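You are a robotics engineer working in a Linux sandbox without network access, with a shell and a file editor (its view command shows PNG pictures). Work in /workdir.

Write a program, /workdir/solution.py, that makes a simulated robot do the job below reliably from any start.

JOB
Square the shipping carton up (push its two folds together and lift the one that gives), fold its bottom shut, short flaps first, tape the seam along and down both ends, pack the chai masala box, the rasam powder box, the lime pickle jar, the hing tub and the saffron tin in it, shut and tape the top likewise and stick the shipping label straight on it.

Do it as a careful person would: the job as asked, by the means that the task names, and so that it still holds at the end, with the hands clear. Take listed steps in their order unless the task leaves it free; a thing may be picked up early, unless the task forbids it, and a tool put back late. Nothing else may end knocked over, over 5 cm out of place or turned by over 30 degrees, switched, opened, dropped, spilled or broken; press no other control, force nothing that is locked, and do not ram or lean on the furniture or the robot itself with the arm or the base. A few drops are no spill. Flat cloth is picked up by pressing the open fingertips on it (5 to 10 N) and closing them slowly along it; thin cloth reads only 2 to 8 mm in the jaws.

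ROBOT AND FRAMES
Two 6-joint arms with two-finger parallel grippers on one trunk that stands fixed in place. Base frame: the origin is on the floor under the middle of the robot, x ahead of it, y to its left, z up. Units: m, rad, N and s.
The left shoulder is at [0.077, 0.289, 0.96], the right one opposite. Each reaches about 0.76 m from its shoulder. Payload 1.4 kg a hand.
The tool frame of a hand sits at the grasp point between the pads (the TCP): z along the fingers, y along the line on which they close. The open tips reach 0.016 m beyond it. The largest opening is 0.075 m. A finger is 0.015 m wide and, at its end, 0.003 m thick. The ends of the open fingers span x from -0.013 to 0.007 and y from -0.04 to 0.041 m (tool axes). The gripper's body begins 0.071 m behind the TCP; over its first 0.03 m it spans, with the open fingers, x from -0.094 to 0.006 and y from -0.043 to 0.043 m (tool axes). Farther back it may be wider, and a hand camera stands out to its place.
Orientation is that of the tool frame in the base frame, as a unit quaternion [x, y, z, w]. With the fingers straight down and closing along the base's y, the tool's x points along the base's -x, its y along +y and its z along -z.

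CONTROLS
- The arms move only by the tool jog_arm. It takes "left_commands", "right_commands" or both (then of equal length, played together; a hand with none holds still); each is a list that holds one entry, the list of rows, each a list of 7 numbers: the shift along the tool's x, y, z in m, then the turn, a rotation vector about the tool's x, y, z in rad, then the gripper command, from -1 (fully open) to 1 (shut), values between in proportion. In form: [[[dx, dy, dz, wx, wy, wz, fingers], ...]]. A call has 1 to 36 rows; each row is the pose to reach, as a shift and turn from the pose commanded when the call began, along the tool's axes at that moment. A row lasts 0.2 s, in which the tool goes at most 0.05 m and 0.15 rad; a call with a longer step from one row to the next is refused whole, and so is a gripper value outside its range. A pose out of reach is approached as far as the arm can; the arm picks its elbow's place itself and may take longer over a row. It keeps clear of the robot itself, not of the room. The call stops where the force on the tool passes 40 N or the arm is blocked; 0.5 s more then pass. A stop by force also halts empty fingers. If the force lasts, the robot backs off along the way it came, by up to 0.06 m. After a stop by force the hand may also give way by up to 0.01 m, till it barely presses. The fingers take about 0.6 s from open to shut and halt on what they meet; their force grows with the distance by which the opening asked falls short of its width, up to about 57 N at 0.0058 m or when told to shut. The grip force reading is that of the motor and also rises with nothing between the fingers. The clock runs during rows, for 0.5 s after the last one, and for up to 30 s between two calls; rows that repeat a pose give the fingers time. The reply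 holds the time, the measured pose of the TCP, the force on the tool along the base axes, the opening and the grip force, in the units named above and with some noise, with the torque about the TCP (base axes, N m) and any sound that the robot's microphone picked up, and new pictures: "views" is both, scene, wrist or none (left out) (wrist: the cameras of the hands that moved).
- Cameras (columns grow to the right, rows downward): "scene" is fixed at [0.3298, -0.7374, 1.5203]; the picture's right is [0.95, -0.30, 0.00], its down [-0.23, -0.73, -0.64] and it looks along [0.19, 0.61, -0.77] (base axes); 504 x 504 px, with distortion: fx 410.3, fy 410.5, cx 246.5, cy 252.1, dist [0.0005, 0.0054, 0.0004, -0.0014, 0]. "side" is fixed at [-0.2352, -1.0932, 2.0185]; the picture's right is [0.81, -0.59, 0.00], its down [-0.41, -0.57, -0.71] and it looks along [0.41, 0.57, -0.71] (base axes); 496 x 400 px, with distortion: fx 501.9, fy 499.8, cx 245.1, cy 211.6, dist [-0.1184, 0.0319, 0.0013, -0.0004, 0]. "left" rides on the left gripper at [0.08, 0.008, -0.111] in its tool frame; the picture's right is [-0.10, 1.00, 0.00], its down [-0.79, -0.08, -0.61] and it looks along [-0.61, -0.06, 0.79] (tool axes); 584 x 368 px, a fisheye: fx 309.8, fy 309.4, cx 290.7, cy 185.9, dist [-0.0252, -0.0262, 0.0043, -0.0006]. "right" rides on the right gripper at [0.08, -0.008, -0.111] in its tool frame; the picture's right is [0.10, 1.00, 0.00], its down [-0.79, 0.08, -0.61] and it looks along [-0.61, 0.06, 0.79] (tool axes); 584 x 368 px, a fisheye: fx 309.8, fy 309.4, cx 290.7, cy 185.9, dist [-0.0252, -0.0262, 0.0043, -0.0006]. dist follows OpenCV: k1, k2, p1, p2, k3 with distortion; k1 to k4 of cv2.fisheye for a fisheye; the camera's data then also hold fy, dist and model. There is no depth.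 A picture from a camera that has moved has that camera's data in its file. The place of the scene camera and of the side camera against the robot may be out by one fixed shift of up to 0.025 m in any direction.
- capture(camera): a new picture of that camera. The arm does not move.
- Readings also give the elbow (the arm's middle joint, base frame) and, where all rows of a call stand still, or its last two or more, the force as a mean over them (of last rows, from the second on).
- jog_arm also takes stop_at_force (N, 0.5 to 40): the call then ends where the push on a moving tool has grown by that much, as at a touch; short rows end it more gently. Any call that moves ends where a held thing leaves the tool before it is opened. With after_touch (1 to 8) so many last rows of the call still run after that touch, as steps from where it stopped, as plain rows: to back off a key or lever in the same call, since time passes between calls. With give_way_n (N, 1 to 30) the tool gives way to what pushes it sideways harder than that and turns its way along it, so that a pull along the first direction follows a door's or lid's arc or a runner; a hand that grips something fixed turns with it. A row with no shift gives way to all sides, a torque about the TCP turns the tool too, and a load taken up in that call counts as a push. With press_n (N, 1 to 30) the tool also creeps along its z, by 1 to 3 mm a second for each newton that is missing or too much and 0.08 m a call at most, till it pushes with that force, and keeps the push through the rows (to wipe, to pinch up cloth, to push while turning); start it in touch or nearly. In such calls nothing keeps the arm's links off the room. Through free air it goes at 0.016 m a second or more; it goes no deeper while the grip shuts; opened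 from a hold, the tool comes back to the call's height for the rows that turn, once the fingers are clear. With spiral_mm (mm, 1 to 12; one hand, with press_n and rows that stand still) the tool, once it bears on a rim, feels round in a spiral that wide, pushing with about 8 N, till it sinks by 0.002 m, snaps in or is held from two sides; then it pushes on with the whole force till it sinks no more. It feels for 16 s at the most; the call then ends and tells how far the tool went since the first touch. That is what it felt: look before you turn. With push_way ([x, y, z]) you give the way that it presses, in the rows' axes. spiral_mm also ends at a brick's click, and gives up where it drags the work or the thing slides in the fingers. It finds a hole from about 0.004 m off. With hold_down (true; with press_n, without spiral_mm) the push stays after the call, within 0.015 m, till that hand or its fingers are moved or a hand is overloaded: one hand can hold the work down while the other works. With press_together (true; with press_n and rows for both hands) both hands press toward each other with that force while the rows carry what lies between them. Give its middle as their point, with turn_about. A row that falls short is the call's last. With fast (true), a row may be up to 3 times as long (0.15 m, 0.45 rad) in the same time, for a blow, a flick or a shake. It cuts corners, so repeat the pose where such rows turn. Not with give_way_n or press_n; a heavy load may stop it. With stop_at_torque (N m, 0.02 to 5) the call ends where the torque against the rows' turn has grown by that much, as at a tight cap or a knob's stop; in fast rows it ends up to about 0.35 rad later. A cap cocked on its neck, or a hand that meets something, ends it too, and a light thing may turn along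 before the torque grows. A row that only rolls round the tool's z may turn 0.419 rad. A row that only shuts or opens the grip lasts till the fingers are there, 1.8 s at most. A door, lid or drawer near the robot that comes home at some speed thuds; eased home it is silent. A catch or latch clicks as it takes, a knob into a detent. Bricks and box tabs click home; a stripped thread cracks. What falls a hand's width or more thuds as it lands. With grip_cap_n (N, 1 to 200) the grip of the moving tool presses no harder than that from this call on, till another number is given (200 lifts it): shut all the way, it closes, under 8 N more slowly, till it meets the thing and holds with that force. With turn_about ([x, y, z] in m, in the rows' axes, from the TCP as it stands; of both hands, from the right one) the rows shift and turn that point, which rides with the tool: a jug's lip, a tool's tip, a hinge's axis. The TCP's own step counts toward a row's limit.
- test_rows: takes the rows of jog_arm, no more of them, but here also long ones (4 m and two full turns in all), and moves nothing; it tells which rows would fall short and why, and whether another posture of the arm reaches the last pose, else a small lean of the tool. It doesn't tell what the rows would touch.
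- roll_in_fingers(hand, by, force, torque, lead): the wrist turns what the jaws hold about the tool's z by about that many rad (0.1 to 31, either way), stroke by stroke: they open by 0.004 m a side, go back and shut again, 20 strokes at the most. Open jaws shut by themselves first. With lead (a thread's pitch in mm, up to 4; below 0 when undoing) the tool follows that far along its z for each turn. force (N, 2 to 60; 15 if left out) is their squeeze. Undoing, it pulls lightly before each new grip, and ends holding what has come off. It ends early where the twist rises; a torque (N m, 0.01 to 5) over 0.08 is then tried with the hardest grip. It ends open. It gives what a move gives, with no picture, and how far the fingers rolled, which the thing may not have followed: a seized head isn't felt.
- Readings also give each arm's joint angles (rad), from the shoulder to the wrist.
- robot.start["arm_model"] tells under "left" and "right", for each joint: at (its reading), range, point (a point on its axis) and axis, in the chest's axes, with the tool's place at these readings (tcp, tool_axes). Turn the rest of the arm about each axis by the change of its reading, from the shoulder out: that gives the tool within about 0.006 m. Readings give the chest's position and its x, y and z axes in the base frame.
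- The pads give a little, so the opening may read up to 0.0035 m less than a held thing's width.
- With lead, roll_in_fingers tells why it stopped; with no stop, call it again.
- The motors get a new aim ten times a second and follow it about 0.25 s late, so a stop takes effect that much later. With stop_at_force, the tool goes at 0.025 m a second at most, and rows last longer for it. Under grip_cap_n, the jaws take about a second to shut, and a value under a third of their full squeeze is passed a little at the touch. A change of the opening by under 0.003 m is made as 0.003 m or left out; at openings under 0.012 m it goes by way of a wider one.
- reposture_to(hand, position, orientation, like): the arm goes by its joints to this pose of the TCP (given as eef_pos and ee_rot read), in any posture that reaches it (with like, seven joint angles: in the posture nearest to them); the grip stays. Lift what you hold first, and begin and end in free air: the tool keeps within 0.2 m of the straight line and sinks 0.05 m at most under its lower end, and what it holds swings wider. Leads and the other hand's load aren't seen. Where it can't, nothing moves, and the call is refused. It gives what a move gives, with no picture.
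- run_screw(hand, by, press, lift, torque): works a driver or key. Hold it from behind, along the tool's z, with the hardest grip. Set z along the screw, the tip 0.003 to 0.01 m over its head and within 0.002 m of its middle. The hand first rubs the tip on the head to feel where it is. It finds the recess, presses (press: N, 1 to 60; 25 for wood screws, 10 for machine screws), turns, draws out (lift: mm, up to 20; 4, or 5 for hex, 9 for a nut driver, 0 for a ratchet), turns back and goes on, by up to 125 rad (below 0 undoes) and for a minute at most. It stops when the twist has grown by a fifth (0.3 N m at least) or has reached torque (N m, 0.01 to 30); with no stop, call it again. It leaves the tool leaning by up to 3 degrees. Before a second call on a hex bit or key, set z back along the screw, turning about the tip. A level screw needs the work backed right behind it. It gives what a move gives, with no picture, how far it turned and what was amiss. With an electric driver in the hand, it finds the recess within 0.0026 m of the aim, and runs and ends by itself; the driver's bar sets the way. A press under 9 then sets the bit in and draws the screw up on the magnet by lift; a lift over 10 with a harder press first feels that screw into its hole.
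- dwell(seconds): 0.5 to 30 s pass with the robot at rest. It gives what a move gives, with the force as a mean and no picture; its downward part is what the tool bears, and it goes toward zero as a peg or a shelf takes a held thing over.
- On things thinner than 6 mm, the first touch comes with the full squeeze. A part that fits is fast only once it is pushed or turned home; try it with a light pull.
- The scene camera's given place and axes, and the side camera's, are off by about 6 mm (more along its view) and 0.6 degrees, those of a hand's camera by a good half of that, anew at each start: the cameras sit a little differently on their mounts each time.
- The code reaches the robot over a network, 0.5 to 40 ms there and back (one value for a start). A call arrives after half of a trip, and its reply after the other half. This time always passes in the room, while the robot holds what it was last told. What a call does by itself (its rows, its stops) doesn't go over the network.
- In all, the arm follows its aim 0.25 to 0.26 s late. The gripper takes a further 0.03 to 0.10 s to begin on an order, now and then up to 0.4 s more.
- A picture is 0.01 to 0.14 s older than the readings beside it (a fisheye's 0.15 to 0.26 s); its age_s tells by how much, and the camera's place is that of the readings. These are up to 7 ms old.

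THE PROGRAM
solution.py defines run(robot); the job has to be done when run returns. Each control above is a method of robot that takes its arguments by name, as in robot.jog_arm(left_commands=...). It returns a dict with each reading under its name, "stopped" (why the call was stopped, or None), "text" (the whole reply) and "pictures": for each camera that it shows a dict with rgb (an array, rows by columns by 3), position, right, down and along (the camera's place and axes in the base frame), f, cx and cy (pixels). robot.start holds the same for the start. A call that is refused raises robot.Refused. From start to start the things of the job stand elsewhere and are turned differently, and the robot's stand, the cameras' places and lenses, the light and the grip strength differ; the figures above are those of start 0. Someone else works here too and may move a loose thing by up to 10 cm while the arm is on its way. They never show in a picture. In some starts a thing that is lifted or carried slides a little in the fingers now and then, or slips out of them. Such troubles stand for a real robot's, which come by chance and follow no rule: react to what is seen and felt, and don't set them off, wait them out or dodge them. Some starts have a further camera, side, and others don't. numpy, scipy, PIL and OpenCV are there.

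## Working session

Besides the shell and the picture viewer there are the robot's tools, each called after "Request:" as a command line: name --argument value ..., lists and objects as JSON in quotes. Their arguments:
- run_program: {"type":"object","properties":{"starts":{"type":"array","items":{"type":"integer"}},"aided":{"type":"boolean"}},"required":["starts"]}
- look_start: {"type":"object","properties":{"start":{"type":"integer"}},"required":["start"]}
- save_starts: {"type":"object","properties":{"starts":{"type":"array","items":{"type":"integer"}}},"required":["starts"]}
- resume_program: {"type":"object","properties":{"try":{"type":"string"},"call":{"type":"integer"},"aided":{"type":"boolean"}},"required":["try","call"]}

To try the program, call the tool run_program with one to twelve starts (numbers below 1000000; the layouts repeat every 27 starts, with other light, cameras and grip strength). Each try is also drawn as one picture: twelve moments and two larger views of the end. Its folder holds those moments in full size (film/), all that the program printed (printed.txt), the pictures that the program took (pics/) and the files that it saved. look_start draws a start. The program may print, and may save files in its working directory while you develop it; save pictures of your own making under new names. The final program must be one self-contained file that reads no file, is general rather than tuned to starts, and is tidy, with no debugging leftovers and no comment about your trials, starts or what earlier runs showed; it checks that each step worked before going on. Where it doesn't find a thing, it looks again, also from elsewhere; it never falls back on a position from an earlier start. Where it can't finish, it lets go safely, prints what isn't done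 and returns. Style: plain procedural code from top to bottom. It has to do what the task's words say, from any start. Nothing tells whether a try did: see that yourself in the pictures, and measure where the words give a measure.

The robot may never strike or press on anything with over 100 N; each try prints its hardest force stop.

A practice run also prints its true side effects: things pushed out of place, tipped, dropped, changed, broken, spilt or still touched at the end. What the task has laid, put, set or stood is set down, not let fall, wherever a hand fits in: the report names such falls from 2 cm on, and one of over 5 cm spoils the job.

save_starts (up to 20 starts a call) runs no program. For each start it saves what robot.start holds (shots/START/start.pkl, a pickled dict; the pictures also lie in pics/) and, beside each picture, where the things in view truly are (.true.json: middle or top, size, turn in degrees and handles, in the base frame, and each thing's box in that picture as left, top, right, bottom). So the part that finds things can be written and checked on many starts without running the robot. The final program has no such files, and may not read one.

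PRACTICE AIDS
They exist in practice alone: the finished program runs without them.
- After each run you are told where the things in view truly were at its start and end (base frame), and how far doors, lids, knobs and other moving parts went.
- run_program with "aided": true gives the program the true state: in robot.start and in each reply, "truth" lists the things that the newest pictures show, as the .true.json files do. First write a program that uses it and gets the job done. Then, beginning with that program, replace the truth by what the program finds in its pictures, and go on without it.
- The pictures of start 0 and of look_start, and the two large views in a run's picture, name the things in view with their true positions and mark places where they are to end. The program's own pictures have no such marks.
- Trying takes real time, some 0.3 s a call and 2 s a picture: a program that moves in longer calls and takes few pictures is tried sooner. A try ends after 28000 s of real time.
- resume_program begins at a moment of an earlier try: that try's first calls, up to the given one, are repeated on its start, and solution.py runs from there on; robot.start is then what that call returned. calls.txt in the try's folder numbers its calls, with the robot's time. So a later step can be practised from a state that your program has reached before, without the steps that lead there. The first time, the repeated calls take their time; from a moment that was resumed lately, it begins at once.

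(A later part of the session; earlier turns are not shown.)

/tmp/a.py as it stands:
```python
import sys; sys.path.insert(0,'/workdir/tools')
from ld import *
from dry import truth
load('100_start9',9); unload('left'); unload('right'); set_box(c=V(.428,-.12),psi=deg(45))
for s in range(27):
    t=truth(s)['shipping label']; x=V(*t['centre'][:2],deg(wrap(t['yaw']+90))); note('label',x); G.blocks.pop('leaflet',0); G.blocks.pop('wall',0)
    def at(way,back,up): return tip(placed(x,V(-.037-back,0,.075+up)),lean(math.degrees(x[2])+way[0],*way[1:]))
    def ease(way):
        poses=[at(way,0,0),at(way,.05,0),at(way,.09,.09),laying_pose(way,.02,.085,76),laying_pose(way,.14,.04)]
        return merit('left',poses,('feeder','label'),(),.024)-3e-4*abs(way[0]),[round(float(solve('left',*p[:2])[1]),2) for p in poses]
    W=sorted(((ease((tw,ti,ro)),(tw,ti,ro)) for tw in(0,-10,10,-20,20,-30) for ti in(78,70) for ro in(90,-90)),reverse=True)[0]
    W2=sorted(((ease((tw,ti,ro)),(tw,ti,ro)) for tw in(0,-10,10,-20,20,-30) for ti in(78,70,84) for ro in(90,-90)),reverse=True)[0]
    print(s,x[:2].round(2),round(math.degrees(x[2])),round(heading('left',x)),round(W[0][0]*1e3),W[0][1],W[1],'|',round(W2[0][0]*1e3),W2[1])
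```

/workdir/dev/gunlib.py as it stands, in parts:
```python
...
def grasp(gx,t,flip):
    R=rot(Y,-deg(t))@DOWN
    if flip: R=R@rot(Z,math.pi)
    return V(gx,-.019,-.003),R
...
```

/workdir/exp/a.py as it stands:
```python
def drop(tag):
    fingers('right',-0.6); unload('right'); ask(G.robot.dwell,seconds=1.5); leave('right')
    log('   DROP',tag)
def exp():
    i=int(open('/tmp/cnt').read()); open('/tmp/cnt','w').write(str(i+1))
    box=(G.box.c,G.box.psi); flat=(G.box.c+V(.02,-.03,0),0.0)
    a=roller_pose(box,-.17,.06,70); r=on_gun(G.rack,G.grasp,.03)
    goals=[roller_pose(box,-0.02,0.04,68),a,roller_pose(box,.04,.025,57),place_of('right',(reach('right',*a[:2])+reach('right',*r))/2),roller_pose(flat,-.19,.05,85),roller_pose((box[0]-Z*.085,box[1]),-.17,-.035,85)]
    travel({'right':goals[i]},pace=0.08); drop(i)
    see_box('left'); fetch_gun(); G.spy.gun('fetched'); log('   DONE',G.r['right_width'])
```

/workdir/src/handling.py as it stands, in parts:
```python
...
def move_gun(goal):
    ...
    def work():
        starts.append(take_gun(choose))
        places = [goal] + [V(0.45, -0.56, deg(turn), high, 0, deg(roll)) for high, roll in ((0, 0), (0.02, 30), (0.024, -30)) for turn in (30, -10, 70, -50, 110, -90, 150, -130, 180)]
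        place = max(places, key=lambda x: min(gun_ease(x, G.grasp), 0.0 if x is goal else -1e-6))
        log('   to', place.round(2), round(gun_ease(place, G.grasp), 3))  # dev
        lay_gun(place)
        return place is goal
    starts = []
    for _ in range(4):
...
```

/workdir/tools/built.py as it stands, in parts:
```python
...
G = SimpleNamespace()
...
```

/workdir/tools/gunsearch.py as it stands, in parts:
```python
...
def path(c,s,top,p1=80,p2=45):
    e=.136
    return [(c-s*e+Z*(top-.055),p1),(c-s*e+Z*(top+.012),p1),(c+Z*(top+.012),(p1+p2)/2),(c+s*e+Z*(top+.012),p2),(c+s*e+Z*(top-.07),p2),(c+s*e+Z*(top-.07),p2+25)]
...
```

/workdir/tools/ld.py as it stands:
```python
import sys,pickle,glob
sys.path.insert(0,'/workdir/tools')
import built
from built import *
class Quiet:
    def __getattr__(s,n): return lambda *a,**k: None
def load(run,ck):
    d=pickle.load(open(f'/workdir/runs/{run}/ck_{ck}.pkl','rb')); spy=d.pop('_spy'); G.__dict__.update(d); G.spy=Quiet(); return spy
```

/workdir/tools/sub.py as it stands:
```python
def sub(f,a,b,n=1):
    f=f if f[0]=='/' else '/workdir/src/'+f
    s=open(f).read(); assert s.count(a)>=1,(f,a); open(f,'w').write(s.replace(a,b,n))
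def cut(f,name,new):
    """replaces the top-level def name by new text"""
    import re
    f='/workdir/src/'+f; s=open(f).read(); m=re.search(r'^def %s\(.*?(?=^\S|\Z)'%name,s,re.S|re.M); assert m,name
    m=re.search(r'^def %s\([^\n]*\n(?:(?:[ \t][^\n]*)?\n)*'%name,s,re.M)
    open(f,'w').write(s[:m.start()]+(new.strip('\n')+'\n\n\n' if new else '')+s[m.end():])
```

```bash
cd /workdir; echo 0 > /tmp/cnt; python3 tools/build.py "last=-1,exp=exp,src='105_start43',ck='x'" exp/a.py
```

```text
(no output)
```

Request:
resume_program --try "105_start43" --call 183 --aided true

```text
start 43: the program ran to its end; ended at 424 s after 54 calls; force stops 0; side effects: order gun is still touched; picture: runs/115_start43/film.png
truly, at the start (base frame, m): shipping carton middle [0.395, -0.131, 0.742], turned -94.0 degrees; chai masala box middle [0.545, 0.207, 0.777], turned -155.0 degrees; shipping carton inside top [0.351, -0.128, 0.828], turned -94.0 degrees; rasam powder box middle [0.287, 0.25, 0.777], turned 90.0 degrees; lime pickle jar middle [0.268, 0.074, 0.775], turned 79.0 degrees; hing tub middle [0.357, 0.19, 0.771], turned -21.0 degrees; saffron tin middle [0.411, 0.117, 0.758], turned -74.0 degrees; shipping label middle [0.553, 0.09, 0.815], turned -90.0 degrees; shipping carton left bottom flap middle [0.308, -0.09, 0.749], turned to 0.0 degrees (shut 90.0, open 0.0); shipping carton front bottom flap middle [0.302, -0.125, 0.742], turned to 0.0 degrees (shut 90.0, open 0.0); shipping carton left wall middle [0.398, -0.096, 0.749], turned to 2.0 degrees (shut 90.0, open 0.0); shipping carton left top flap middle [0.487, -0.101, 0.749], turned to 0.0 degrees (shut 90.0, open 0.0); shipping carton back bottom flap middle [0.291,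 -0.294, 0.752], turned to 0.0 degrees (shut 90.0, open 0.0); shipping carton front top flap middle [0.489, -0.136, 0.742], turned to 0.0 degrees (shut 90.0, open 0.0); shipping carton back wall middle [0.385, -0.3, 0.752], turned to 178.0 degrees (shut 90.0, open 0.0); shipping carton right bottom flap middle [0.293, -0.33, 0.745], turned to -0.0 degrees (shut 90.0, open 0.0)
truly, at the end (base frame, m): shipping carton middle [0.376, -0.206, 0.876], turned -42.0 degrees; chai masala box middle [0.545, 0.207, 0.777], turned -155.0 degrees; shipping carton inside top [0.434, -0.141, 0.921], turned -42.0 degrees; rasam powder box middle [0.287, 0.25, 0.777], turned 90.0 degrees; lime pickle jar middle [0.268, 0.074, 0.775], turned 79.0 degrees; hing tub middle [0.357, 0.19, 0.771], turned -21.0 degrees; saffron tin middle [0.411, 0.117, 0.758], turned -74.0 degrees; shipping label middle [0.553, 0.09, 0.815], turned -90.0 degrees; red tape gun middle [0.433, -0.652, 0.79], turned 24.0 degrees; shipping carton left wall middle [0.346, -0.061, 0.876], turned to 88.7 degrees (shut 90.0, open 0.0); shipping carton left bottom flap middle [0.377, -0.091, 0.923], turned to 90.0 degrees (shut 90.0, open 0.0); shipping carton back bottom flap middle [0.467, -0.111, 0.927], turned to 90.3 degrees (shut 90.0, open 0.0); shipping carton left top flap middle [0.346, -0.061, 0.787], turned to -0.2 degrees (shut 90.0, open 0.0); shipping carton back wall middle [0.496, -0.079, 0.876], turned to 91.3 degrees (shut 90.0, open 0.0); shipping carton front bottom flap middle [0.405, -0.174, 0.927], turned to 90.3 degrees (shut 90.0, open 0.0); mustard cup middle [0.368, -1.08, 0.761], turned 0.0 degrees
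truly, parts that move: shipping carton left bottom flap turns from 90 (shut) to 0 (open) degrees: 0 at the start, 0 to 90 on the way, 90 at the end; shipping carton front bottom flap turns from 90 (shut) to 0 (open) degrees: 0 at the start, 0 to 90.3 on the way, 90.3 at the end; shipping carton left wall turns from 90 (shut) to 0 (open) degrees: 2 at the start, 2 to 88.7 on the way, 88.7 at the end; shipping carton left top flap turns from 90 (shut) to 0 (open) degrees: 0 at the start, -0.2 to 0 on the way, -0.2 at the end; shipping carton back bottom flap turns from 90 (shut) to 0 (open) degrees: 0 at the start, 0 to 90.3 on the way, 90.3 at the end; shipping carton front top flap turns from 90 (shut) to 0 (open) degrees: 0 at the start, -0.3 to 0 on the way, -0.3 at the end; shipping carton back wall turns from 90 (shut) to 0 (open) degrees: 178 at the start, 91.3 to 178 on the way, 91.3 at the end; shipping carton right bottom flap turns from 90 (shut) to 0 (open) degrees: -0 at the start, -0 to 90 on the way, 90 at the end
```

Request:
resume_program --try "105_start43" --call 183 --aided true

```text
start 43: the program ran to its end; ended at 436 s after 65 calls; force stops 0; side effects: order gun is still touched; picture: runs/116_start43/film.png
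truly, at the start (base frame, m): shipping carton middle [0.395, -0.131, 0.742], turned -94.0 degrees; chai masala box middle [0.545, 0.207, 0.777], turned -155.0 degrees; shipping carton inside top [0.351, -0.128, 0.828], turned -94.0 degrees; rasam powder box middle [0.287, 0.25, 0.777], turned 90.0 degrees; lime pickle jar middle [0.268, 0.074, 0.775], turned 79.0 degrees; hing tub middle [0.357, 0.19, 0.771], turned -21.0 degrees; saffron tin middle [0.411, 0.117, 0.758], turned -74.0 degrees; shipping label middle [0.553, 0.09, 0.815], turned -90.0 degrees; shipping carton left bottom flap middle [0.308, -0.09, 0.749], turned to 0.0 degrees (shut 90.0, open 0.0); shipping carton front bottom flap middle [0.302, -0.125, 0.742], turned to 0.0 degrees (shut 90.0, open 0.0); shipping carton left wall middle [0.398, -0.096, 0.749], turned to 2.0 degrees (shut 90.0, open 0.0); shipping carton left top flap middle [0.487, -0.101, 0.749], turned to 0.0 degrees (shut 90.0, open 0.0); shipping carton back bottom flap middle [0.291, -0.294, 0.752], turned to 0.0 degrees (shut 90.0, open 0.0); shipping carton front top flap middle [0.489, -0.136, 0.742], turned to 0.0 degrees (shut 90.0, open 0.0); shipping carton back wall middle [0.385, -0.3, 0.752], turned to 178.0 degrees (shut 90.0, open 0.0); shipping carton right bottom flap middle [0.293, -0.33, 0.745], turned to -0.0 degrees (shut 90.0, open 0.0)
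truly, at the end (base frame, m): shipping carton middle [0.326, -0.157, 0.876], turned -48.0 degrees; chai masala box middle [0.545, 0.207, 0.777], turned -155.0 degrees; shipping carton inside top [0.39, -0.099, 0.921], turned -48.0 degrees; rasam powder box middle [0.287, 0.25, 0.777], turned 90.0 degrees; lime pickle jar middle [0.268, 0.074, 0.775], turned 79.0 degrees; hing tub middle [0.357, 0.19, 0.771], turned -21.0 degrees; saffron tin middle [0.411, 0.117, 0.758], turned -74.0 degrees; shipping label middle [0.553, 0.09, 0.815], turned -90.0 degrees; red tape gun middle [0.427, -0.654, 0.792], turned 25.0 degrees; shipping carton left bottom flap middle [0.338, -0.043, 0.923], turned to 89.9 degrees (shut 90.0, open 0.0); shipping carton left wall middle [0.309, -0.01, 0.876], turned to 88.7 degrees (shut 90.0, open 0.0); shipping carton back bottom flap middle [0.425, -0.072, 0.927], turned to 90.2 degrees (shut 90.0, open 0.0); shipping carton front bottom flap middle [0.358, -0.128, 0.927], turned to 90.2 degrees (shut 90.0, open 0.0); shipping carton left top flap middle [0.309, -0.01, 0.787], turned to -0.1 degrees (shut 90.0, open 0.0); shipping carton back wall middle [0.457, -0.043, 0.876], turned to 91.3 degrees (shut 90.0, open 0.0); shipping carton right bottom flap middle [0.445, -0.158, 0.923], turned to 89.9 degrees (shut 90.0, open 0.0)
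truly, parts that move: shipping carton left bottom flap turns from 90 (shut) to 0 (open) degrees: 0 at the start, 0 to 89.9 on the way, 89.9 at the end; shipping carton front bottom flap turns from 90 (shut) to 0 (open) degrees: 0 at the start, 0 to 90.2 on the way, 90.2 at the end; shipping carton left wall turns from 90 (shut) to 0 (open) degrees: 2 at the start, 2 to 88.7 on the way, 88.7 at the end; shipping carton left top flap turns from 90 (shut) to 0 (open) degrees: 0 at the start, -0.2 to 0 on the way, -0.1 at the end; shipping carton back bottom flap turns from 90 (shut) to 0 (open) degrees: 0 at the start, 0 to 90.2 on the way, 90.2 at the end; shipping carton front top flap turns from 90 (shut) to 0 (open) degrees: 0 at the start, -0.4 to 0 on the way, -0.4 at the end; shipping carton back wall turns from 90 (shut) to 0 (open) degrees: 178 at the start, 91.3 to 178 on the way, 91.3 at the end; shipping carton right bottom flap turns from 90 (shut) to 0 (open) degrees: -0 at the start, -0 to 89.9 on the way, 89.9 at the end
```

```bash
cd /workdir; echo 4 > /tmp/cnt
```

```text
(no output)
```

Request:
resume_program --try "105_start43" --call 183 --aided true

```text
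start 43: the program ran to its end; ended at 428 s after 61 calls; force stops 0; side effects: order gun is still touched; picture: runs/117_start43/film.png
truly, at the start (base frame, m): shipping carton middle [0.395, -0.131, 0.742], turned -94.0 degrees; chai masala box middle [0.545, 0.207, 0.777], turned -155.0 degrees; shipping carton inside top [0.351, -0.128, 0.828], turned -94.0 degrees; rasam powder box middle [0.287, 0.25, 0.777], turned 90.0 degrees; lime pickle jar middle [0.268, 0.074, 0.775], turned 79.0 degrees; hing tub middle [0.357, 0.19, 0.771], turned -21.0 degrees; saffron tin middle [0.411, 0.117, 0.758], turned -74.0 degrees; shipping label middle [0.553, 0.09, 0.815], turned -90.0 degrees; shipping carton left bottom flap middle [0.308, -0.09, 0.749], turned to 0.0 degrees (shut 90.0, open 0.0); shipping carton front bottom flap middle [0.302, -0.125, 0.742], turned to 0.0 degrees (shut 90.0, open 0.0); shipping carton left wall middle [0.398, -0.096, 0.749], turned to 2.0 degrees (shut 90.0, open 0.0); shipping carton left top flap middle [0.487, -0.101, 0.749], turned to 0.0 degrees (shut 90.0, open 0.0); shipping carton back bottom flap middle [0.291, -0.294, 0.752], turned to 0.0 degrees (shut 90.0, open 0.0); shipping carton front top flap middle [0.489, -0.136, 0.742], turned to 0.0 degrees (shut 90.0, open 0.0); shipping carton back wall middle [0.385, -0.3, 0.752], turned to 178.0 degrees (shut 90.0, open 0.0); shipping carton right bottom flap middle [0.293, -0.33, 0.745], turned to -0.0 degrees (shut 90.0, open 0.0)
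truly, at the end (base frame, m): shipping carton middle [0.38, -0.203, 0.876], turned -42.0 degrees; chai masala box middle [0.545, 0.207, 0.777], turned -155.0 degrees; shipping carton inside top [0.438, -0.138, 0.921], turned -42.0 degrees; rasam powder box middle [0.287, 0.25, 0.777], turned 90.0 degrees; lime pickle jar middle [0.268, 0.074, 0.775], turned 79.0 degrees; hing tub middle [0.357, 0.19, 0.771], turned -21.0 degrees; saffron tin middle [0.411, 0.117, 0.758], turned -74.0 degrees; shipping label middle [0.553, 0.09, 0.815], turned -90.0 degrees; red tape gun middle [0.436, -0.648, 0.797], turned 25.0 degrees; shipping carton left wall middle [0.348, -0.058, 0.876], turned to 88.7 degrees (shut 90.0, open 0.0); shipping carton left bottom flap middle [0.38, -0.088, 0.923], turned to 89.9 degrees (shut 90.0, open 0.0); shipping carton back bottom flap middle [0.47, -0.108, 0.927], turned to 90.2 degrees (shut 90.0, open 0.0); shipping carton left top flap middle [0.348, -0.058, 0.787], turned to -0.2 degrees (shut 90.0, open 0.0); shipping carton back wall middle [0.498, -0.076, 0.876], turned to 91.3 degrees (shut 90.0, open 0.0); shipping carton front bottom flap middle [0.408, -0.171, 0.927], turned to 90.2 degrees (shut 90.0, open 0.0); mustard cup middle [0.368, -1.08, 0.761], turned 0.0 degrees
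truly, parts that move: shipping carton left bottom flap turns from 90 (shut) to 0 (open) degrees: 0 at the start, 0 to 89.9 on the way, 89.9 at the end; shipping carton front bottom flap turns from 90 (shut) to 0 (open) degrees: 0 at the start, 0 to 90.2 on the way, 90.2 at the end; shipping carton left wall turns from 90 (shut) to 0 (open) degrees: 2 at the start, 2 to 88.7 on the way, 88.7 at the end; shipping carton left top flap turns from 90 (shut) to 0 (open) degrees: 0 at the start, -0.2 to 0 on the way, -0.2 at the end; shipping carton back bottom flap turns from 90 (shut) to 0 (open) degrees: 0 at the start, 0 to 90.2 on the way, 90.2 at the end; shipping carton front top flap turns from 90 (shut) to 0 (open) degrees: 0 at the start, -0.4 to 0 on the way, -0.4 at the end; shipping carton back wall turns from 90 (shut) to 0 (open) degrees: 178 at the start, 91.3 to 178 on the way, 91.3 at the end; shipping carton right bottom flap turns from 90 (shut) to 0 (open) degrees: -0 at the start, -0 to 89.9 on the way, 89.9 at the end
```

Request:
resume_program --try "105_start43" --call 183 --aided true

```text
start 43: the program ran to its end; ended at 422 s after 53 calls; force stops 0; side effects: order gun is still touched; picture: runs/118_start43/film.png
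truly, at the start (base frame, m): shipping carton middle [0.395, -0.131, 0.742], turned -94.0 degrees; chai masala box middle [0.545, 0.207, 0.777], turned -155.0 degrees; shipping carton inside top [0.351, -0.128, 0.828], turned -94.0 degrees; rasam powder box middle [0.287, 0.25, 0.777], turned 90.0 degrees; lime pickle jar middle [0.268, 0.074, 0.775], turned 79.0 degrees; hing tub middle [0.357, 0.19, 0.771], turned -21.0 degrees; saffron tin middle [0.411, 0.117, 0.758], turned -74.0 degrees; shipping label middle [0.553, 0.09, 0.815], turned -90.0 degrees; shipping carton left bottom flap middle [0.308, -0.09, 0.749], turned to 0.0 degrees (shut 90.0, open 0.0); shipping carton front bottom flap middle [0.302, -0.125, 0.742], turned to 0.0 degrees (shut 90.0, open 0.0); shipping carton left wall middle [0.398, -0.096, 0.749], turned to 2.0 degrees (shut 90.0, open 0.0); shipping carton left top flap middle [0.487, -0.101, 0.749], turned to 0.0 degrees (shut 90.0, open 0.0); shipping carton back bottom flap middle [0.291, -0.294, 0.752], turned to 0.0 degrees (shut 90.0, open 0.0); shipping carton front top flap middle [0.489, -0.136, 0.742], turned to 0.0 degrees (shut 90.0, open 0.0); shipping carton back wall middle [0.385, -0.3, 0.752], turned to 178.0 degrees (shut 90.0, open 0.0); shipping carton right bottom flap middle [0.293, -0.33, 0.745], turned to -0.0 degrees (shut 90.0, open 0.0)
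truly, at the end (base frame, m): shipping carton middle [0.288, -0.121, 0.876], turned -43.0 degrees; chai masala box middle [0.545, 0.207, 0.777], turned -155.0 degrees; shipping carton inside top [0.347, -0.057, 0.921], turned -43.0 degrees; rasam powder box middle [0.287, 0.25, 0.777], turned 90.0 degrees; lime pickle jar middle [0.268, 0.074, 0.775], turned 79.0 degrees; hing tub middle [0.357, 0.19, 0.771], turned -21.0 degrees; saffron tin middle [0.411, 0.117, 0.758], turned -74.0 degrees; shipping label middle [0.553, 0.09, 0.815], turned -90.0 degrees; red tape gun middle [0.434, -0.652, 0.793], turned 25.0 degrees; shipping carton left bottom flap middle [0.29, -0.005, 0.923], turned to 89.9 degrees (shut 90.0, open 0.0); shipping carton left wall middle [0.259, 0.025, 0.876], turned to 88.7 degrees (shut 90.0, open 0.0); shipping carton back bottom flap middle [0.38, -0.028, 0.927], turned to 90.2 degrees (shut 90.0, open 0.0); shipping carton back wall middle [0.409, 0.004, 0.876], turned to 91.3 degrees (shut 90.0, open 0.0); shipping carton front bottom flap middle [0.317, -0.089, 0.927], turned to 90.2 degrees (shut 90.0, open 0.0); shipping carton left top flap middle [0.259, 0.025, 0.787], turned to -0.2 degrees (shut 90.0, open 0.0); shipping carton right bottom flap middle [0.407, -0.111, 0.923], turned to 89.9 degrees (shut 90.0, open 0.0)
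truly, parts that move: shipping carton left bottom flap turns from 90 (shut) to 0 (open) degrees: 0 at the start, 0 to 89.9 on the way, 89.9 at the end; shipping carton front bottom flap turns from 90 (shut) to 0 (open) degrees: 0 at the start, 0 to 90.2 on the way, 90.2 at the end; shipping carton left wall turns from 90 (shut) to 0 (open) degrees: 2 at the start, 2 to 88.7 on the way, 88.7 at the end; shipping carton left top flap turns from 90 (shut) to 0 (open) degrees: 0 at the start, -0.2 to 0 on the way, -0.2 at the end; shipping carton back bottom flap turns from 90 (shut) to 0 (open) degrees: 0 at the start, 0 to 90.2 on the way, 90.2 at the end; shipping carton front top flap turns from 90 (shut) to 0 (open) degrees: 0 at the start, 0 to 0 on the way, 0 at the end; shipping carton back wall turns from 90 (shut) to 0 (open) degrees: 178 at the start, 91.3 to 178 on the way, 91.3 at the end; shipping carton right bottom flap turns from 90 (shut) to 0 (open) degrees: -0 at the start, -0 to 89.9 on the way, 89.9 at the end
```

```bash
cd /workdir; for r in $(ls -d runs/11[5-8]_*); do echo "#### $r"; grep -v hunt $r/log.txt | cut -c1-200; done
```

```text
#### runs/115_start43
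[185 352s]    >> heard: rip
[187 356s]    >> heard: snap, rip, snap
[187 356s]    DROP 0
[190 356s]    box [ 0.438 -0.138] 48 0.99/0.91 err [-2.  1.] 0 | 
[195 359s]    found gun [ 0.44  -0.149  2.427  0.202 -0.459 -1.635] 0.92 0.85
[195 359s]    gun way 0.021 [-0.5   0.43 -0.75] [ 0.   -0.87 -0.5 ]
[199 367s]    found gun [ 0.431 -0.158  2.5    0.218 -0.512 -1.624] 0.93 0.79
[199 367s]      err gun [ -9. -10.] 6 tilt 90
[203 372s]    gripped gun 0.0218 58.2
[204 374s]    lifted gun 0.0218
[204 374s]    to [ 0.45 -0.56  1.22  0.    0.    0.  ] 0.025
[211 385s]      err gun [-5.  7.] 0 tilt 0
[211 385s]    gun way 0.011 [ 0.09  0.   -1.  ] [0. 1. 0.]
[216 393s]    found gun [ 0.454 -0.566  1.227] 0.99 0.83
[216 393s]      err gun [-1.  1.] 0 tilt 0
[220 398s]    gripped gun 0.0218 57.8
[221 400s]    lifted gun 0.0218
[221 400s]    to [ 0.43 -0.65  0.44] 0.008
[228 411s]      err gun [-5. -1.] 0 tilt 0
[232 417s]    found gun [ 0.432 -0.648  0.422] 1 0.8
[232 417s]      err gun [-2.  0.] -1 tilt 0
[236 422s]    gripped gun 0.0218 58.4
[237 424s]    lifted gun 0.0218
[237 424s]      gun fetched true-model vuz [ 3. -5. -1.] tilt 1 1 roller [-281. -439. -139.]
[237 424s]    DONE 0.0218
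#### runs/116_start43
[185 349s]    >> heard: thud
[187 353s]    DROP 1
[190 353s]    box [ 0.393 -0.097] 43 1.00/0.97 err [-0.  2.] 1 | 
[195 357s]    found gun [ 0.708 -0.311  1.692 -0.01  -0.038  0.009] 0.92 0.84
[195 357s]    found gun [ 0.702 -0.313  1.674] 0.9 0.83
[195 357s]    gun way 0.004 [ 0.5  -0.75 -0.43] [ 0.    0.5  -0.87]
[201 367s]    found gun [ 0.7   -0.32   1.603] 0.97 0.78
[201 367s]      err gun [-5. -6.] -4 tilt 0
[205 372s]    gripped gun 0.0401 57.9
[206 375s]    lifted gun 0.0399
[206 375s]    to [ 0.43 -0.65  0.44] 0.019
[213 387s]      err gun [-32.  49.] 38 tilt 0
[220 398s]    found gun [ 0.46  -0.697 -0.225] 0.99 0.87
[220 398s]      err gun [-2.  2.] 0 tilt 0
[220 398s]    gun way 0.025 [ 0.42  0.   -0.91] [0. 1. 0.]
[226 406s]    found gun [ 0.462 -0.695 -0.236] 0.99 0.85
[226 406s]      err gun [1. 4.] -1 tilt 0
[229 410s]    gripped gun 0.0218 57.8
[230 411s]    lifted gun 0.0218
[230 411s]    to [ 0.43 -0.65  0.44] 0.025
[237 421s]      err gun [0. 3.] -1 tilt 0
[243 429s]    found gun [ 0.426 -0.649  0.451] 0.99 0.84
[243 429s]      err gun [-3.  3.] 0 tilt 0
[247 434s]    gripped gun 0.0218 58.1
[248 436s]    lifted gun 0.0218
[248 436s]      gun fetched true-model vuz [ 3. -3. -3.] tilt 2 1 roller [-236. -519. -135.]
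[248 436s]    DONE 0.0218
#### runs/117_start43
[185 350s]    >> heard: thud
[187 354s]    DROP 4
[190 354s]    box [ 0.439 -0.138] 48 1.00/0.97 err [-1. -0.] 0 | 
[195 357s]    found gun [ 0.416 -0.482  1.402  0.018 -0.344 -1.572] 0.97 0.8
[195 357s]    gun way 0.025 [-0.26  0.97 -0.  ] [ 0. -0. -1.]
[201 366s]    found gun [ 0.415 -0.482  1.4    0.027 -0.426 -1.581] 0.99 0.95
[201 366s]      err gun [-1.  2.] 0 tilt 90
[205 372s]    gripped gun 0.0338 58.1
[206 373s]    lifted gun 0.0338
[206 373s]    to [ 0.45 -0.56 -2.27  0.02  0.   -0.52] 0.023
[213 388s]      err gun [ 24. -23.] -11 tilt 0
[213 388s]    gun way 0.025 [ 0.09  0.   -1.  ] [ 0. -1.  0.]
[219 395s]    found gun [ 0.43  -0.533 -2.074] 0.99 0.78
[219 395s]      err gun [4. 3.] 0 tilt 0
[219 395s]    gun way 0.025 [ 0.26  0.   -0.97] [ 0. -1.  0.]
[223 397s]    found gun [ 0.433 -0.536 -2.083] 0.99 0.94
[223 397s]      err gun [6. 1.] 0 tilt 0
[226 401s]    gripped gun 0.0218 57.6
[227 403s]    lifted gun 0.0218
[227 403s]    to [ 0.43 -0.65  0.44] 0.025
[234 419s]      err gun [-3. -4.] -1 tilt 0
[240 422s]    found gun [ 0.43  -0.645  0.452] 1 0.78
[240 422s]      err gun [-2.  1.] 0 tilt 0
[243 426s]    gripped gun 0.0218 58.6
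[244 428s]    lifted gun 0.0218
[244 428s]      gun fetched true-model vuz [ 3. -4. -3.] tilt 0 1 roller [-272. -436. -126.]
[244 428s]    DONE 0.0218
#### runs/118_start43
[187 354s]    DROP 5
[190 354s]    box [ 0.349 -0.057] 47 0.98/0.97 err [-0. -0.] 0 | 
[195 358s]    found gun [ 0.598 -0.291  2.482  0.016 -0.404 -1.585] 0.94 0.86
[195 358s]    gun way 0.017 [-0.5   0.22 -0.84] [ 0.   -0.97 -0.26]
[201 367s]    found gun [ 0.597 -0.293  2.468  0.021 -0.401 -1.541] 0.94 0.83
[201 367s]      err gun [-1. -1.] 1 tilt 90
[203 371s]    gripped gun 0.0218 58.4
[204 373s]    lifted gun 0.0218
[204 373s]    to [ 0.45 -0.56  1.22  0.    0.    0.  ] 0.025
[211 385s]      err gun [-4. -2.] -1 tilt 0
[211 385s]    gun way 0.011 [ 0.09  0.   -1.  ] [0. 1. 0.]
[215 392s]    found gun [ 0.452 -0.557  1.242] 0.99 0.79
[215 392s]      err gun [-3.  1.] 0 tilt 0
[219 397s]    gripped gun 0.0218 58
[220 399s]    lifted gun 0.0218
[220 399s]    to [ 0.43 -0.65  0.44] 0.008
[227 409s]      err gun [-6. -0.] 0 tilt 0
[232 416s]    found gun [ 0.432 -0.647  0.434] 1 0.79
[232 416s]      err gun [-3.  3.] 0 tilt 0
[235 421s]    gripped gun 0.0218 57.7
[236 422s]    lifted gun 0.0218
[236 422s]      gun fetched true-model vuz [ 3. -4. -2.] tilt 2 2 roller [-264. -563. -135.]
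[236 422s]    DONE 0.0218
```

```bash
cd /workdir; python3 - <<'E'
import sys; sys.path.insert(0,'tools')
from sub import *
sub('handling.py','''        return place is goal
''','''        return place is goal and abs(G.grasp[1][1, 1]) > 0.999
''')
E
python3 tools/build.py "last=10"; cp -r src bak/src_119
```

```text
(no output)
```

Request:
run_program --starts '[28,40,32,33]' --aided true

```text
start 28: the program ran to its end; ended at 1079 s after 652 calls; force stops 0; side effects: none; picture: runs/119_start28/film.png
truly, at the start (base frame, m): chai masala box middle [0.359, -0.049, 0.777], turned -123.0 degrees; shipping carton inside top [0.501, -0.173, 0.828], turned -92.0 degrees; rasam powder box middle [0.432, 0.228, 0.777], turned 178.0 degrees; lime pickle jar middle [0.512, 0.034, 0.775], turned 79.0 degrees; hing tub middle [0.434, 0.069, 0.771], turned 72.0 degrees; saffron tin middle [0.459, 0.151, 0.758], turned -93.0 degrees; shipping label middle [0.598, 0.054, 0.815], turned -99.0 degrees; shipping carton left bottom flap middle [0.457, -0.137, 0.749], turned to 0.0 degrees (shut 90.0, open 0.0); shipping carton front bottom flap middle [0.452, -0.172, 0.742], turned to 0.0 degrees (shut 90.0, open 0.0); shipping carton left wall middle [0.547, -0.14, 0.749], turned to 2.0 degrees (shut 90.0, open 0.0); shipping carton back bottom flap middle [0.446, -0.342, 0.752], turned to 0.0 degrees (shut 90.0, open 0.0); shipping carton right bottom flap middle [0.449, -0.377, 0.745], turned to -0.0 degrees (shut 90.0, open 0.0); shipping carton back wall middle [0.54, -0.345, 0.752], turned to 178.0 degrees (shut 90.0, open 0.0); shipping carton left top flap middle [0.637, -0.143, 0.749], turned to 0.0 degrees (shut 90.0, open 0.0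); shipping carton right wall middle [0.539, -0.38, 0.745], turned to 2.0 degrees (shut 90.0, open 0.0); shipping carton front top flap middle [0.639, -0.178, 0.742], turned to 0.0 degrees (shut 90.0, open 0.0)
truly, at the end (base frame, m): shipping carton middle [0.473, -0.077, 0.792], turned -47.0 degrees; shipping label middle [0.431, -0.104, 0.845], turned -139.0 degrees; shipping carton back top flap middle [0.377, -0.166, 0.843], turned to 90.0 degrees (shut 90.0, open 0.0); shipping carton left top flap middle [0.355, -0.079, 0.839], turned to 89.9 degrees (shut 90.0, open 0.0); shipping carton back wall middle [0.345, -0.195, 0.792], turned to 89.8 degrees (shut 90.0, open 0.0); shipping carton left wall middle [0.326, -0.048, 0.792], turned to 90.2 degrees (shut 90.0, open 0.0); shipping carton right top flap middle [0.463, -0.194, 0.839], turned to 89.9 degrees (shut 90.0, open 0.0); shipping carton front top flap middle [0.441, -0.107, 0.843], turned to 90.2 degrees (shut 90.0, open 0.0); shipping carton back bottom flap middle [0.377, -0.166, 0.742], turned to 90.0 degrees (shut 90.0, open 0.0); shipping carton right wall middle [0.492, -0.226, 0.792], turned to 90.2 degrees (shut 90.0, open 0.0); label feeder middle [0.623, 0.05, 0.777], turned -99.0 degrees
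truly, parts that move: shipping carton left bottom flap turns from 90 (shut) to 0 (open) degrees: 0 at the start, 0 to 93.3 on the way, 89.7 at the end; shipping carton front bottom flap turns from 90 (shut) to 0 (open) degrees: 0 at the start, -1.5 to 90.3 on the way, 90 at the end; shipping carton left wall turns from 90 (shut) to 0 (open) degrees: 2 at the start, 2 to 135 on the way, 90.2 at the end; shipping carton back bottom flap turns from 90 (shut) to 0 (open) degrees: 0 at the start, -25.3 to 90.3 on the way, 90 at the end; shipping carton right bottom flap turns from 90 (shut) to 0 (open) degrees: -0 at the start, -0 to 98.4 on the way, 89.7 at the end; shipping carton back wall turns from 90 (shut) to 0 (open) degrees: 178 at the start, 45 to 178 on the way, 89.8 at the end; shipping carton left top flap turns from 90 (shut) to 0 (open) degrees: 0 at the start, -1.5 to 94.1 on the way, 89.9 at the end; shipping carton right wall turns from 90 (shut) to 0 (open) degrees: 2 at the start, 2 to 90.3 on the way, 90.2 at the end

start 40: the program ran to its end; ended at 1074 s after 630 calls; force stops 0; side effects: none; picture: runs/119_start40/film.png
truly, at the start (base frame, m): shipping carton middle [0.452, -0.146, 0.742], turned 10.0 degrees; chai masala box middle [0.435, 0.307, 0.777], turned 125.0 degrees; shipping carton inside top [0.46, -0.19, 0.828], turned 10.0 degrees; rasam powder box middle [0.522, 0.064, 0.777], turned 114.0 degrees; lime pickle jar middle [0.397, 0.071, 0.775], turned 130.0 degrees; hing tub middle [0.418, 0.388, 0.771], turned -164.0 degrees; saffron tin middle [0.57, 0.365, 0.758], turned 71.0 degrees; shipping label middle [0.642, 0.146, 0.815], turned -82.0 degrees; shipping carton left wall middle [0.418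, -0.152, 0.749], turned to 2.0 degrees (shut 90.0, open 0.0); shipping carton left top flap middle [0.402, -0.064, 0.749], turned to 0.0 degrees (shut 90.0, open 0.0); shipping carton left bottom flap middle [0.433, -0.241, 0.749], turned to 0.0 degrees (shut 90.0, open 0.0); shipping carton front top flap middle [0.436, -0.054, 0.742], turned to 0.0 degrees (shut 90.0, open 0.0); shipping carton front bottom flap middle [0.468, -0.239, 0.742], turned to 0.0 degrees (shut 90.0, open 0.0); shipping carton back wall middle [0.62, -0.118, 0.752], turned to 178.0 degrees (shut 90.0, open 0.0); shipping carton back top flap middle [0.604, -0.025, 0.752], turned to 0.0 degrees (shut 90.0, open 0.0); shipping carton back bottom flap middle [0.635, -0.21, 0.752], turned to 0.0 degrees (shut 90.0, open 0.0)
truly, at the end (base frame, m): shipping carton middle [0.482, -0.066, 0.792], turned -50.0 degrees; shipping label middle [0.444, -0.094, 0.845], turned -142.0 degrees; shipping carton left top flap middle [0.366, -0.063, 0.839], turned to 89.8 degrees (shut 90.0, open 0.0); shipping carton left wall middle [0.337, -0.03, 0.792], turned to 89.4 degrees (shut 90.0, open 0.0); shipping carton back top flap middle [0.383, -0.152, 0.843], turned to 89.9 degrees (shut 90.0, open 0.0); shipping carton back wall middle [0.351, -0.18, 0.792], turned to 90.6 degrees (shut 90.0, open 0.0); shipping carton front top flap middle [0.449, -0.094, 0.843], turned to 90.1 degrees (shut 90.0, open 0.0); shipping carton right top flap middle [0.467, -0.183, 0.839], turned to 89.8 degrees (shut 90.0, open 0.0); shipping carton back bottom flap middle [0.383, -0.152, 0.742], turned to 90.0 degrees (shut 90.0, open 0.0); shipping carton right wall middle [0.495, -0.216, 0.792], turned to 89.4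 degrees (shut 90.0, open 0.0)
truly, parts that move: shipping carton left wall turns from 90 (shut) to 0 (open) degrees: 2 at the start, 2 to 103.9 on the way, 89.4 at the end; shipping carton left top flap turns from 90 (shut) to 0 (open) degrees: 0 at the start, -1.5 to 98 on the way, 89.8 at the end; shipping carton left bottom flap turns from 90 (shut) to 0 (open) degrees: 0 at the start, 0 to 98 on the way, 89.7 at the end; shipping carton front top flap turns from 90 (shut) to 0 (open) degrees: 0 at the start, -0.9 to 90.3 on the way, 90.1 at the end; shipping carton front bottom flap turns from 90 (shut) to 0 (open) degrees: 0 at the start, -1.5 to 90 on the way, 90 at the end; shipping carton back wall turns from 90 (shut) to 0 (open) degrees: 178 at the start, 45 to 178 on the way, 90.6 at the end; shipping carton back top flap turns from 90 (shut) to 0 (open) degrees: 0 at the start, -0.9 to 90.3 on the way, 89.9 at the end; shipping carton back bottom flap turns from 90 (shut) to 0 (open) degrees: 0 at the start, -26.3 to 90.3 on the way, 90 at the end

start 32: the program ran to its end; ended at 1003 s after 578 calls; force stops 0; side effects: none; picture: runs/119_start32/film.png
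truly, at the start (base frame, m): chai masala box middle [0.479, 0.19, 0.777], turned -68.0 degrees; shipping carton inside top [0.433, -0.105, 0.828], turned -90.0 degrees; rasam powder box middle [0.333, 0.112, 0.777], turned 81.0 degrees; lime pickle jar middle [0.588, 0.282, 0.775], turned -138.0 degrees; hing tub middle [0.658, 0.027, 0.771], turned -71.0 degrees; saffron tin middle [0.469, 0.352, 0.758], turned 96.0 degrees; shipping label middle [0.603, 0.14, 0.815], turned -90.0 degrees; shipping carton left bottom flap middle [0.388, -0.07, 0.749], turned to 0.0 degrees (shut 90.0, open 0.0); shipping carton front bottom flap middle [0.384, -0.105, 0.742], turned to 0.0 degrees (shut 90.0, open 0.0); shipping carton left wall middle [0.478, -0.07, 0.749], turned to 2.0 degrees (shut 90.0, open 0.0); shipping carton back bottom flap middle [0.384, -0.275, 0.752], turned to 0.0 degrees (shut 90.0, open 0.0); shipping carton right bottom flap middle [0.388, -0.31, 0.745], turned to -0.0 degrees (shut 90.0, open 0.0); shipping carton back wall middle [0.478, -0.275, 0.752], turned to 178.0 degrees (shut 90.0, open 0.0); shipping carton left top flap middle [0.568, -0.07, 0.749], turned to 0.0 degrees (shut 90.0, open 0.0); shipping carton front top flap middle [0.572, -0.105, 0.742], turned to 0.0 degrees (shut 90.0, open 0.0); label feeder middle [0.629, 0.14, 0.777], turned -90.0 degrees
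truly, at the end (base frame, m): shipping carton middle [0.465, -0.071, 0.792], turned -49.0 degrees; shipping label middle [0.427, -0.095, 0.845], turned -139.0 degrees; shipping carton left top flap middle [0.345, -0.068, 0.839], turned to 89.9 degrees (shut 90.0, open 0.0); shipping carton back top flap middle [0.363, -0.153, 0.843], turned to 90.0 degrees (shut 90.0, open 0.0); shipping carton back wall middle [0.331, -0.181, 0.792], turned to 88.2 degrees (shut 90.0, open 0.0); shipping carton left wall middle [0.317, -0.035, 0.792], turned to 91.8 degrees (shut 90.0, open 0.0); shipping carton right top flap middle [0.451, -0.184, 0.839], turned to 89.9 degrees (shut 90.0, open 0.0); shipping carton front top flap middle [0.432, -0.1, 0.843], turned to 90.2 degrees (shut 90.0, open 0.0); shipping carton back bottom flap middle [0.363, -0.153, 0.742], turned to 90.0 degrees (shut 90.0, open 0.0); shipping carton right wall middle [0.478, -0.218, 0.792], turned to 91.8 degrees (shut 90.0, open 0.0); red tape gun middle [0.487, -0.526, 0.769], turned 9.0 degrees; label feeder middle [0.629, 0.14, 0.777], turned -90.0 degrees
truly, parts that move: shipping carton left bottom flap turns from 90 (shut) to 0 (open) degrees: 0 at the start, 0 to 96.3 on the way, 89.7 at the end; shipping carton front bottom flap turns from 90 (shut) to 0 (open) degrees: 0 at the start, -1.5 to 90.3 on the way, 90 at the end; shipping carton left wall turns from 90 (shut) to 0 (open) degrees: 2 at the start, 2 to 98.6 on the way, 91.8 at the end; shipping carton back bottom flap turns from 90 (shut) to 0 (open) degrees: 0 at the start, -24.8 to 90.3 on the way, 90 at the end; shipping carton right bottom flap turns from 90 (shut) to 0 (open) degrees: -0 at the start, -0.5 to 96.1 on the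 way, 89.7 at the end; shipping carton back wall turns from 90 (shut) to 0 (open) degrees: 178 at the start, 45 to 178 on the way, 88.2 at the end; shipping carton left top flap turns from 90 (shut) to 0 (open) degrees: 0 at the start, 0 to 98.4 on the way, 89.9 at the end; shipping carton front top flap turns from 90 (shut) to 0 (open) degrees: 0 at the start, -0.3 to 90.3 on the way, 90.2 at the end

start 33: the program ran to its end; ended at 621 s after 364 calls; force stops 0; side effects: none; picture: runs/119_start33/film.png
truly, at the start (base frame, m): shipping carton middle [0.472, -0.136, 0.742], turned -71.0 degrees; chai masala box middle [0.544, 0.252, 0.777], turned 15.0 degrees; shipping carton inside top [0.429, -0.15, 0.828], turned -71.0 degrees; rasam powder box middle [0.422, 0.086, 0.777], turned 5.0 degrees; lime pickle jar middle [0.718, -0.009, 0.775], turned 120.0 degrees; hing tub middle [0.395, 0.214, 0.771], turned -23.0 degrees; saffron tin middle [0.638, 0.263, 0.758], turned 54.0 degrees; shipping label middle [0.678, 0.136, 0.815], turned -88.0 degrees; shipping carton left bottom flap middle [0.375, -0.132, 0.749], turned to 0.0 degrees (shut 90.0, open 0.0); shipping carton front bottom flap middle [0.383, -0.166, 0.742], turned to 0.0 degrees (shut 90.0, open 0.0); shipping carton left wall middle [0.461, -0.103, 0.749], turned to 2.0 degrees (shut 90.0, open 0.0); shipping carton back bottom flap middle [0.437, -0.327, 0.752], turned to 0.0 degrees (shut 90.0, open 0.0); shipping carton left top flap middle [0.546, -0.074, 0.749], turned to 0.0 degrees (shut 90.0, open 0.0); shipping carton right bottom flap middle [0.452, -0.359, 0.745], turned to -0.0 degrees (shut 90.0, open 0.0); shipping carton back wall middle [0.526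, -0.297, 0.752], turned to 178.0 degrees (shut 90.0, open 0.0); shipping carton front top flap middle [0.561, -0.106, 0.742], turned to 0.0 degrees (shut 90.0, open 0.0)
truly, at the end (base frame, m): shipping carton middle [0.527, -0.112, 0.792], turned -93.0 degrees; chai masala box middle [0.435, 0.208, 0.777], turned -14.0 degrees; rasam powder box middle [0.476, 0.31, 0.777], turned 1.0 degrees; lime pickle jar middle [0.718, -0.009, 0.775], turned 120.0 degrees; hing tub middle [0.411, -0.192, 0.778], turned -100.0 degrees; shipping label middle [0.678, 0.136, 0.815], turned -88.0 degrees; shipping carton right top flap middle [0.435, -0.231, 0.882], turned to 0.2 degrees (shut 90.0, open 0.0); shipping carton back top flap middle [0.354, -0.106, 0.886], turned to -0.1 degrees (shut 90.0, open 0.0); shipping carton left top flap middle [0.446, 0.011, 0.882], turned to 1.4 degrees (shut 90.0, open 0.0); label feeder middle [0.704, 0.137, 0.777], turned -88.0 degrees; shipping carton left wall middle [0.446, 0.012, 0.792], turned to 89.2 degrees (shut 90.0, open 0.0); shipping carton right wall middle [0.435, -0.231, 0.792], turned to 89.2 degrees (shut 90.0, open 0.0); shipping carton back wall middle [0.354, -0.106, 0.792], turned to 90.8 degrees (shut 90.0, open 0.0); shipping carton left bottom flap middle [0.445, -0.031, 0.745], turned to 89.7 degrees (shut 90.0, open 0.0); shipping carton back bottom flap middle [0.397, -0.108, 0.742], turned to 90.0 degrees (shut 90.0, open 0.0); shipping carton front top flap middle [0.526, -0.112, 0.886], turned to 1.3 degrees (shut 90.0, open 0.0)
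truly, parts that move: shipping carton left bottom flap turns from 90 (shut) to 0 (open) degrees: 0 at the start, 0 to 96.9 on the way, 89.7 at the end; shipping carton front bottom flap turns from 90 (shut) to 0 (open) degrees: 0 at the start, -1.5 to 90.3 on the way, 90 at the end; shipping carton left wall turns from 90 (shut) to 0 (open) degrees: 2 at the start, 2 to 102.1 on the way, 89.2 at the end; shipping carton back bottom flap turns from 90 (shut) to 0 (open) degrees: 0 at the start, -15.8 to 90.3 on the way, 90 at the end; shipping carton left top flap turns from 90 (shut) to 0 (open) degrees: 0 at the start, -0.3 to 7.1 on the way, 1.4 at the end; shipping carton right bottom flap turns from 90 (shut) to 0 (open) degrees: -0 at the start, -0.5 to 99.8 on the way, 89.7 at the end; shipping carton back wall turns from 90 (shut) to 0 (open) degrees: 178 at the start, 45 to 178 on the way, 90.8 at the end; shipping carton front top flap turns from 90 (shut) to 0 (open) degrees: 0 at the start, -1.2 to 1.5 on the way, 1.3 at the end
```

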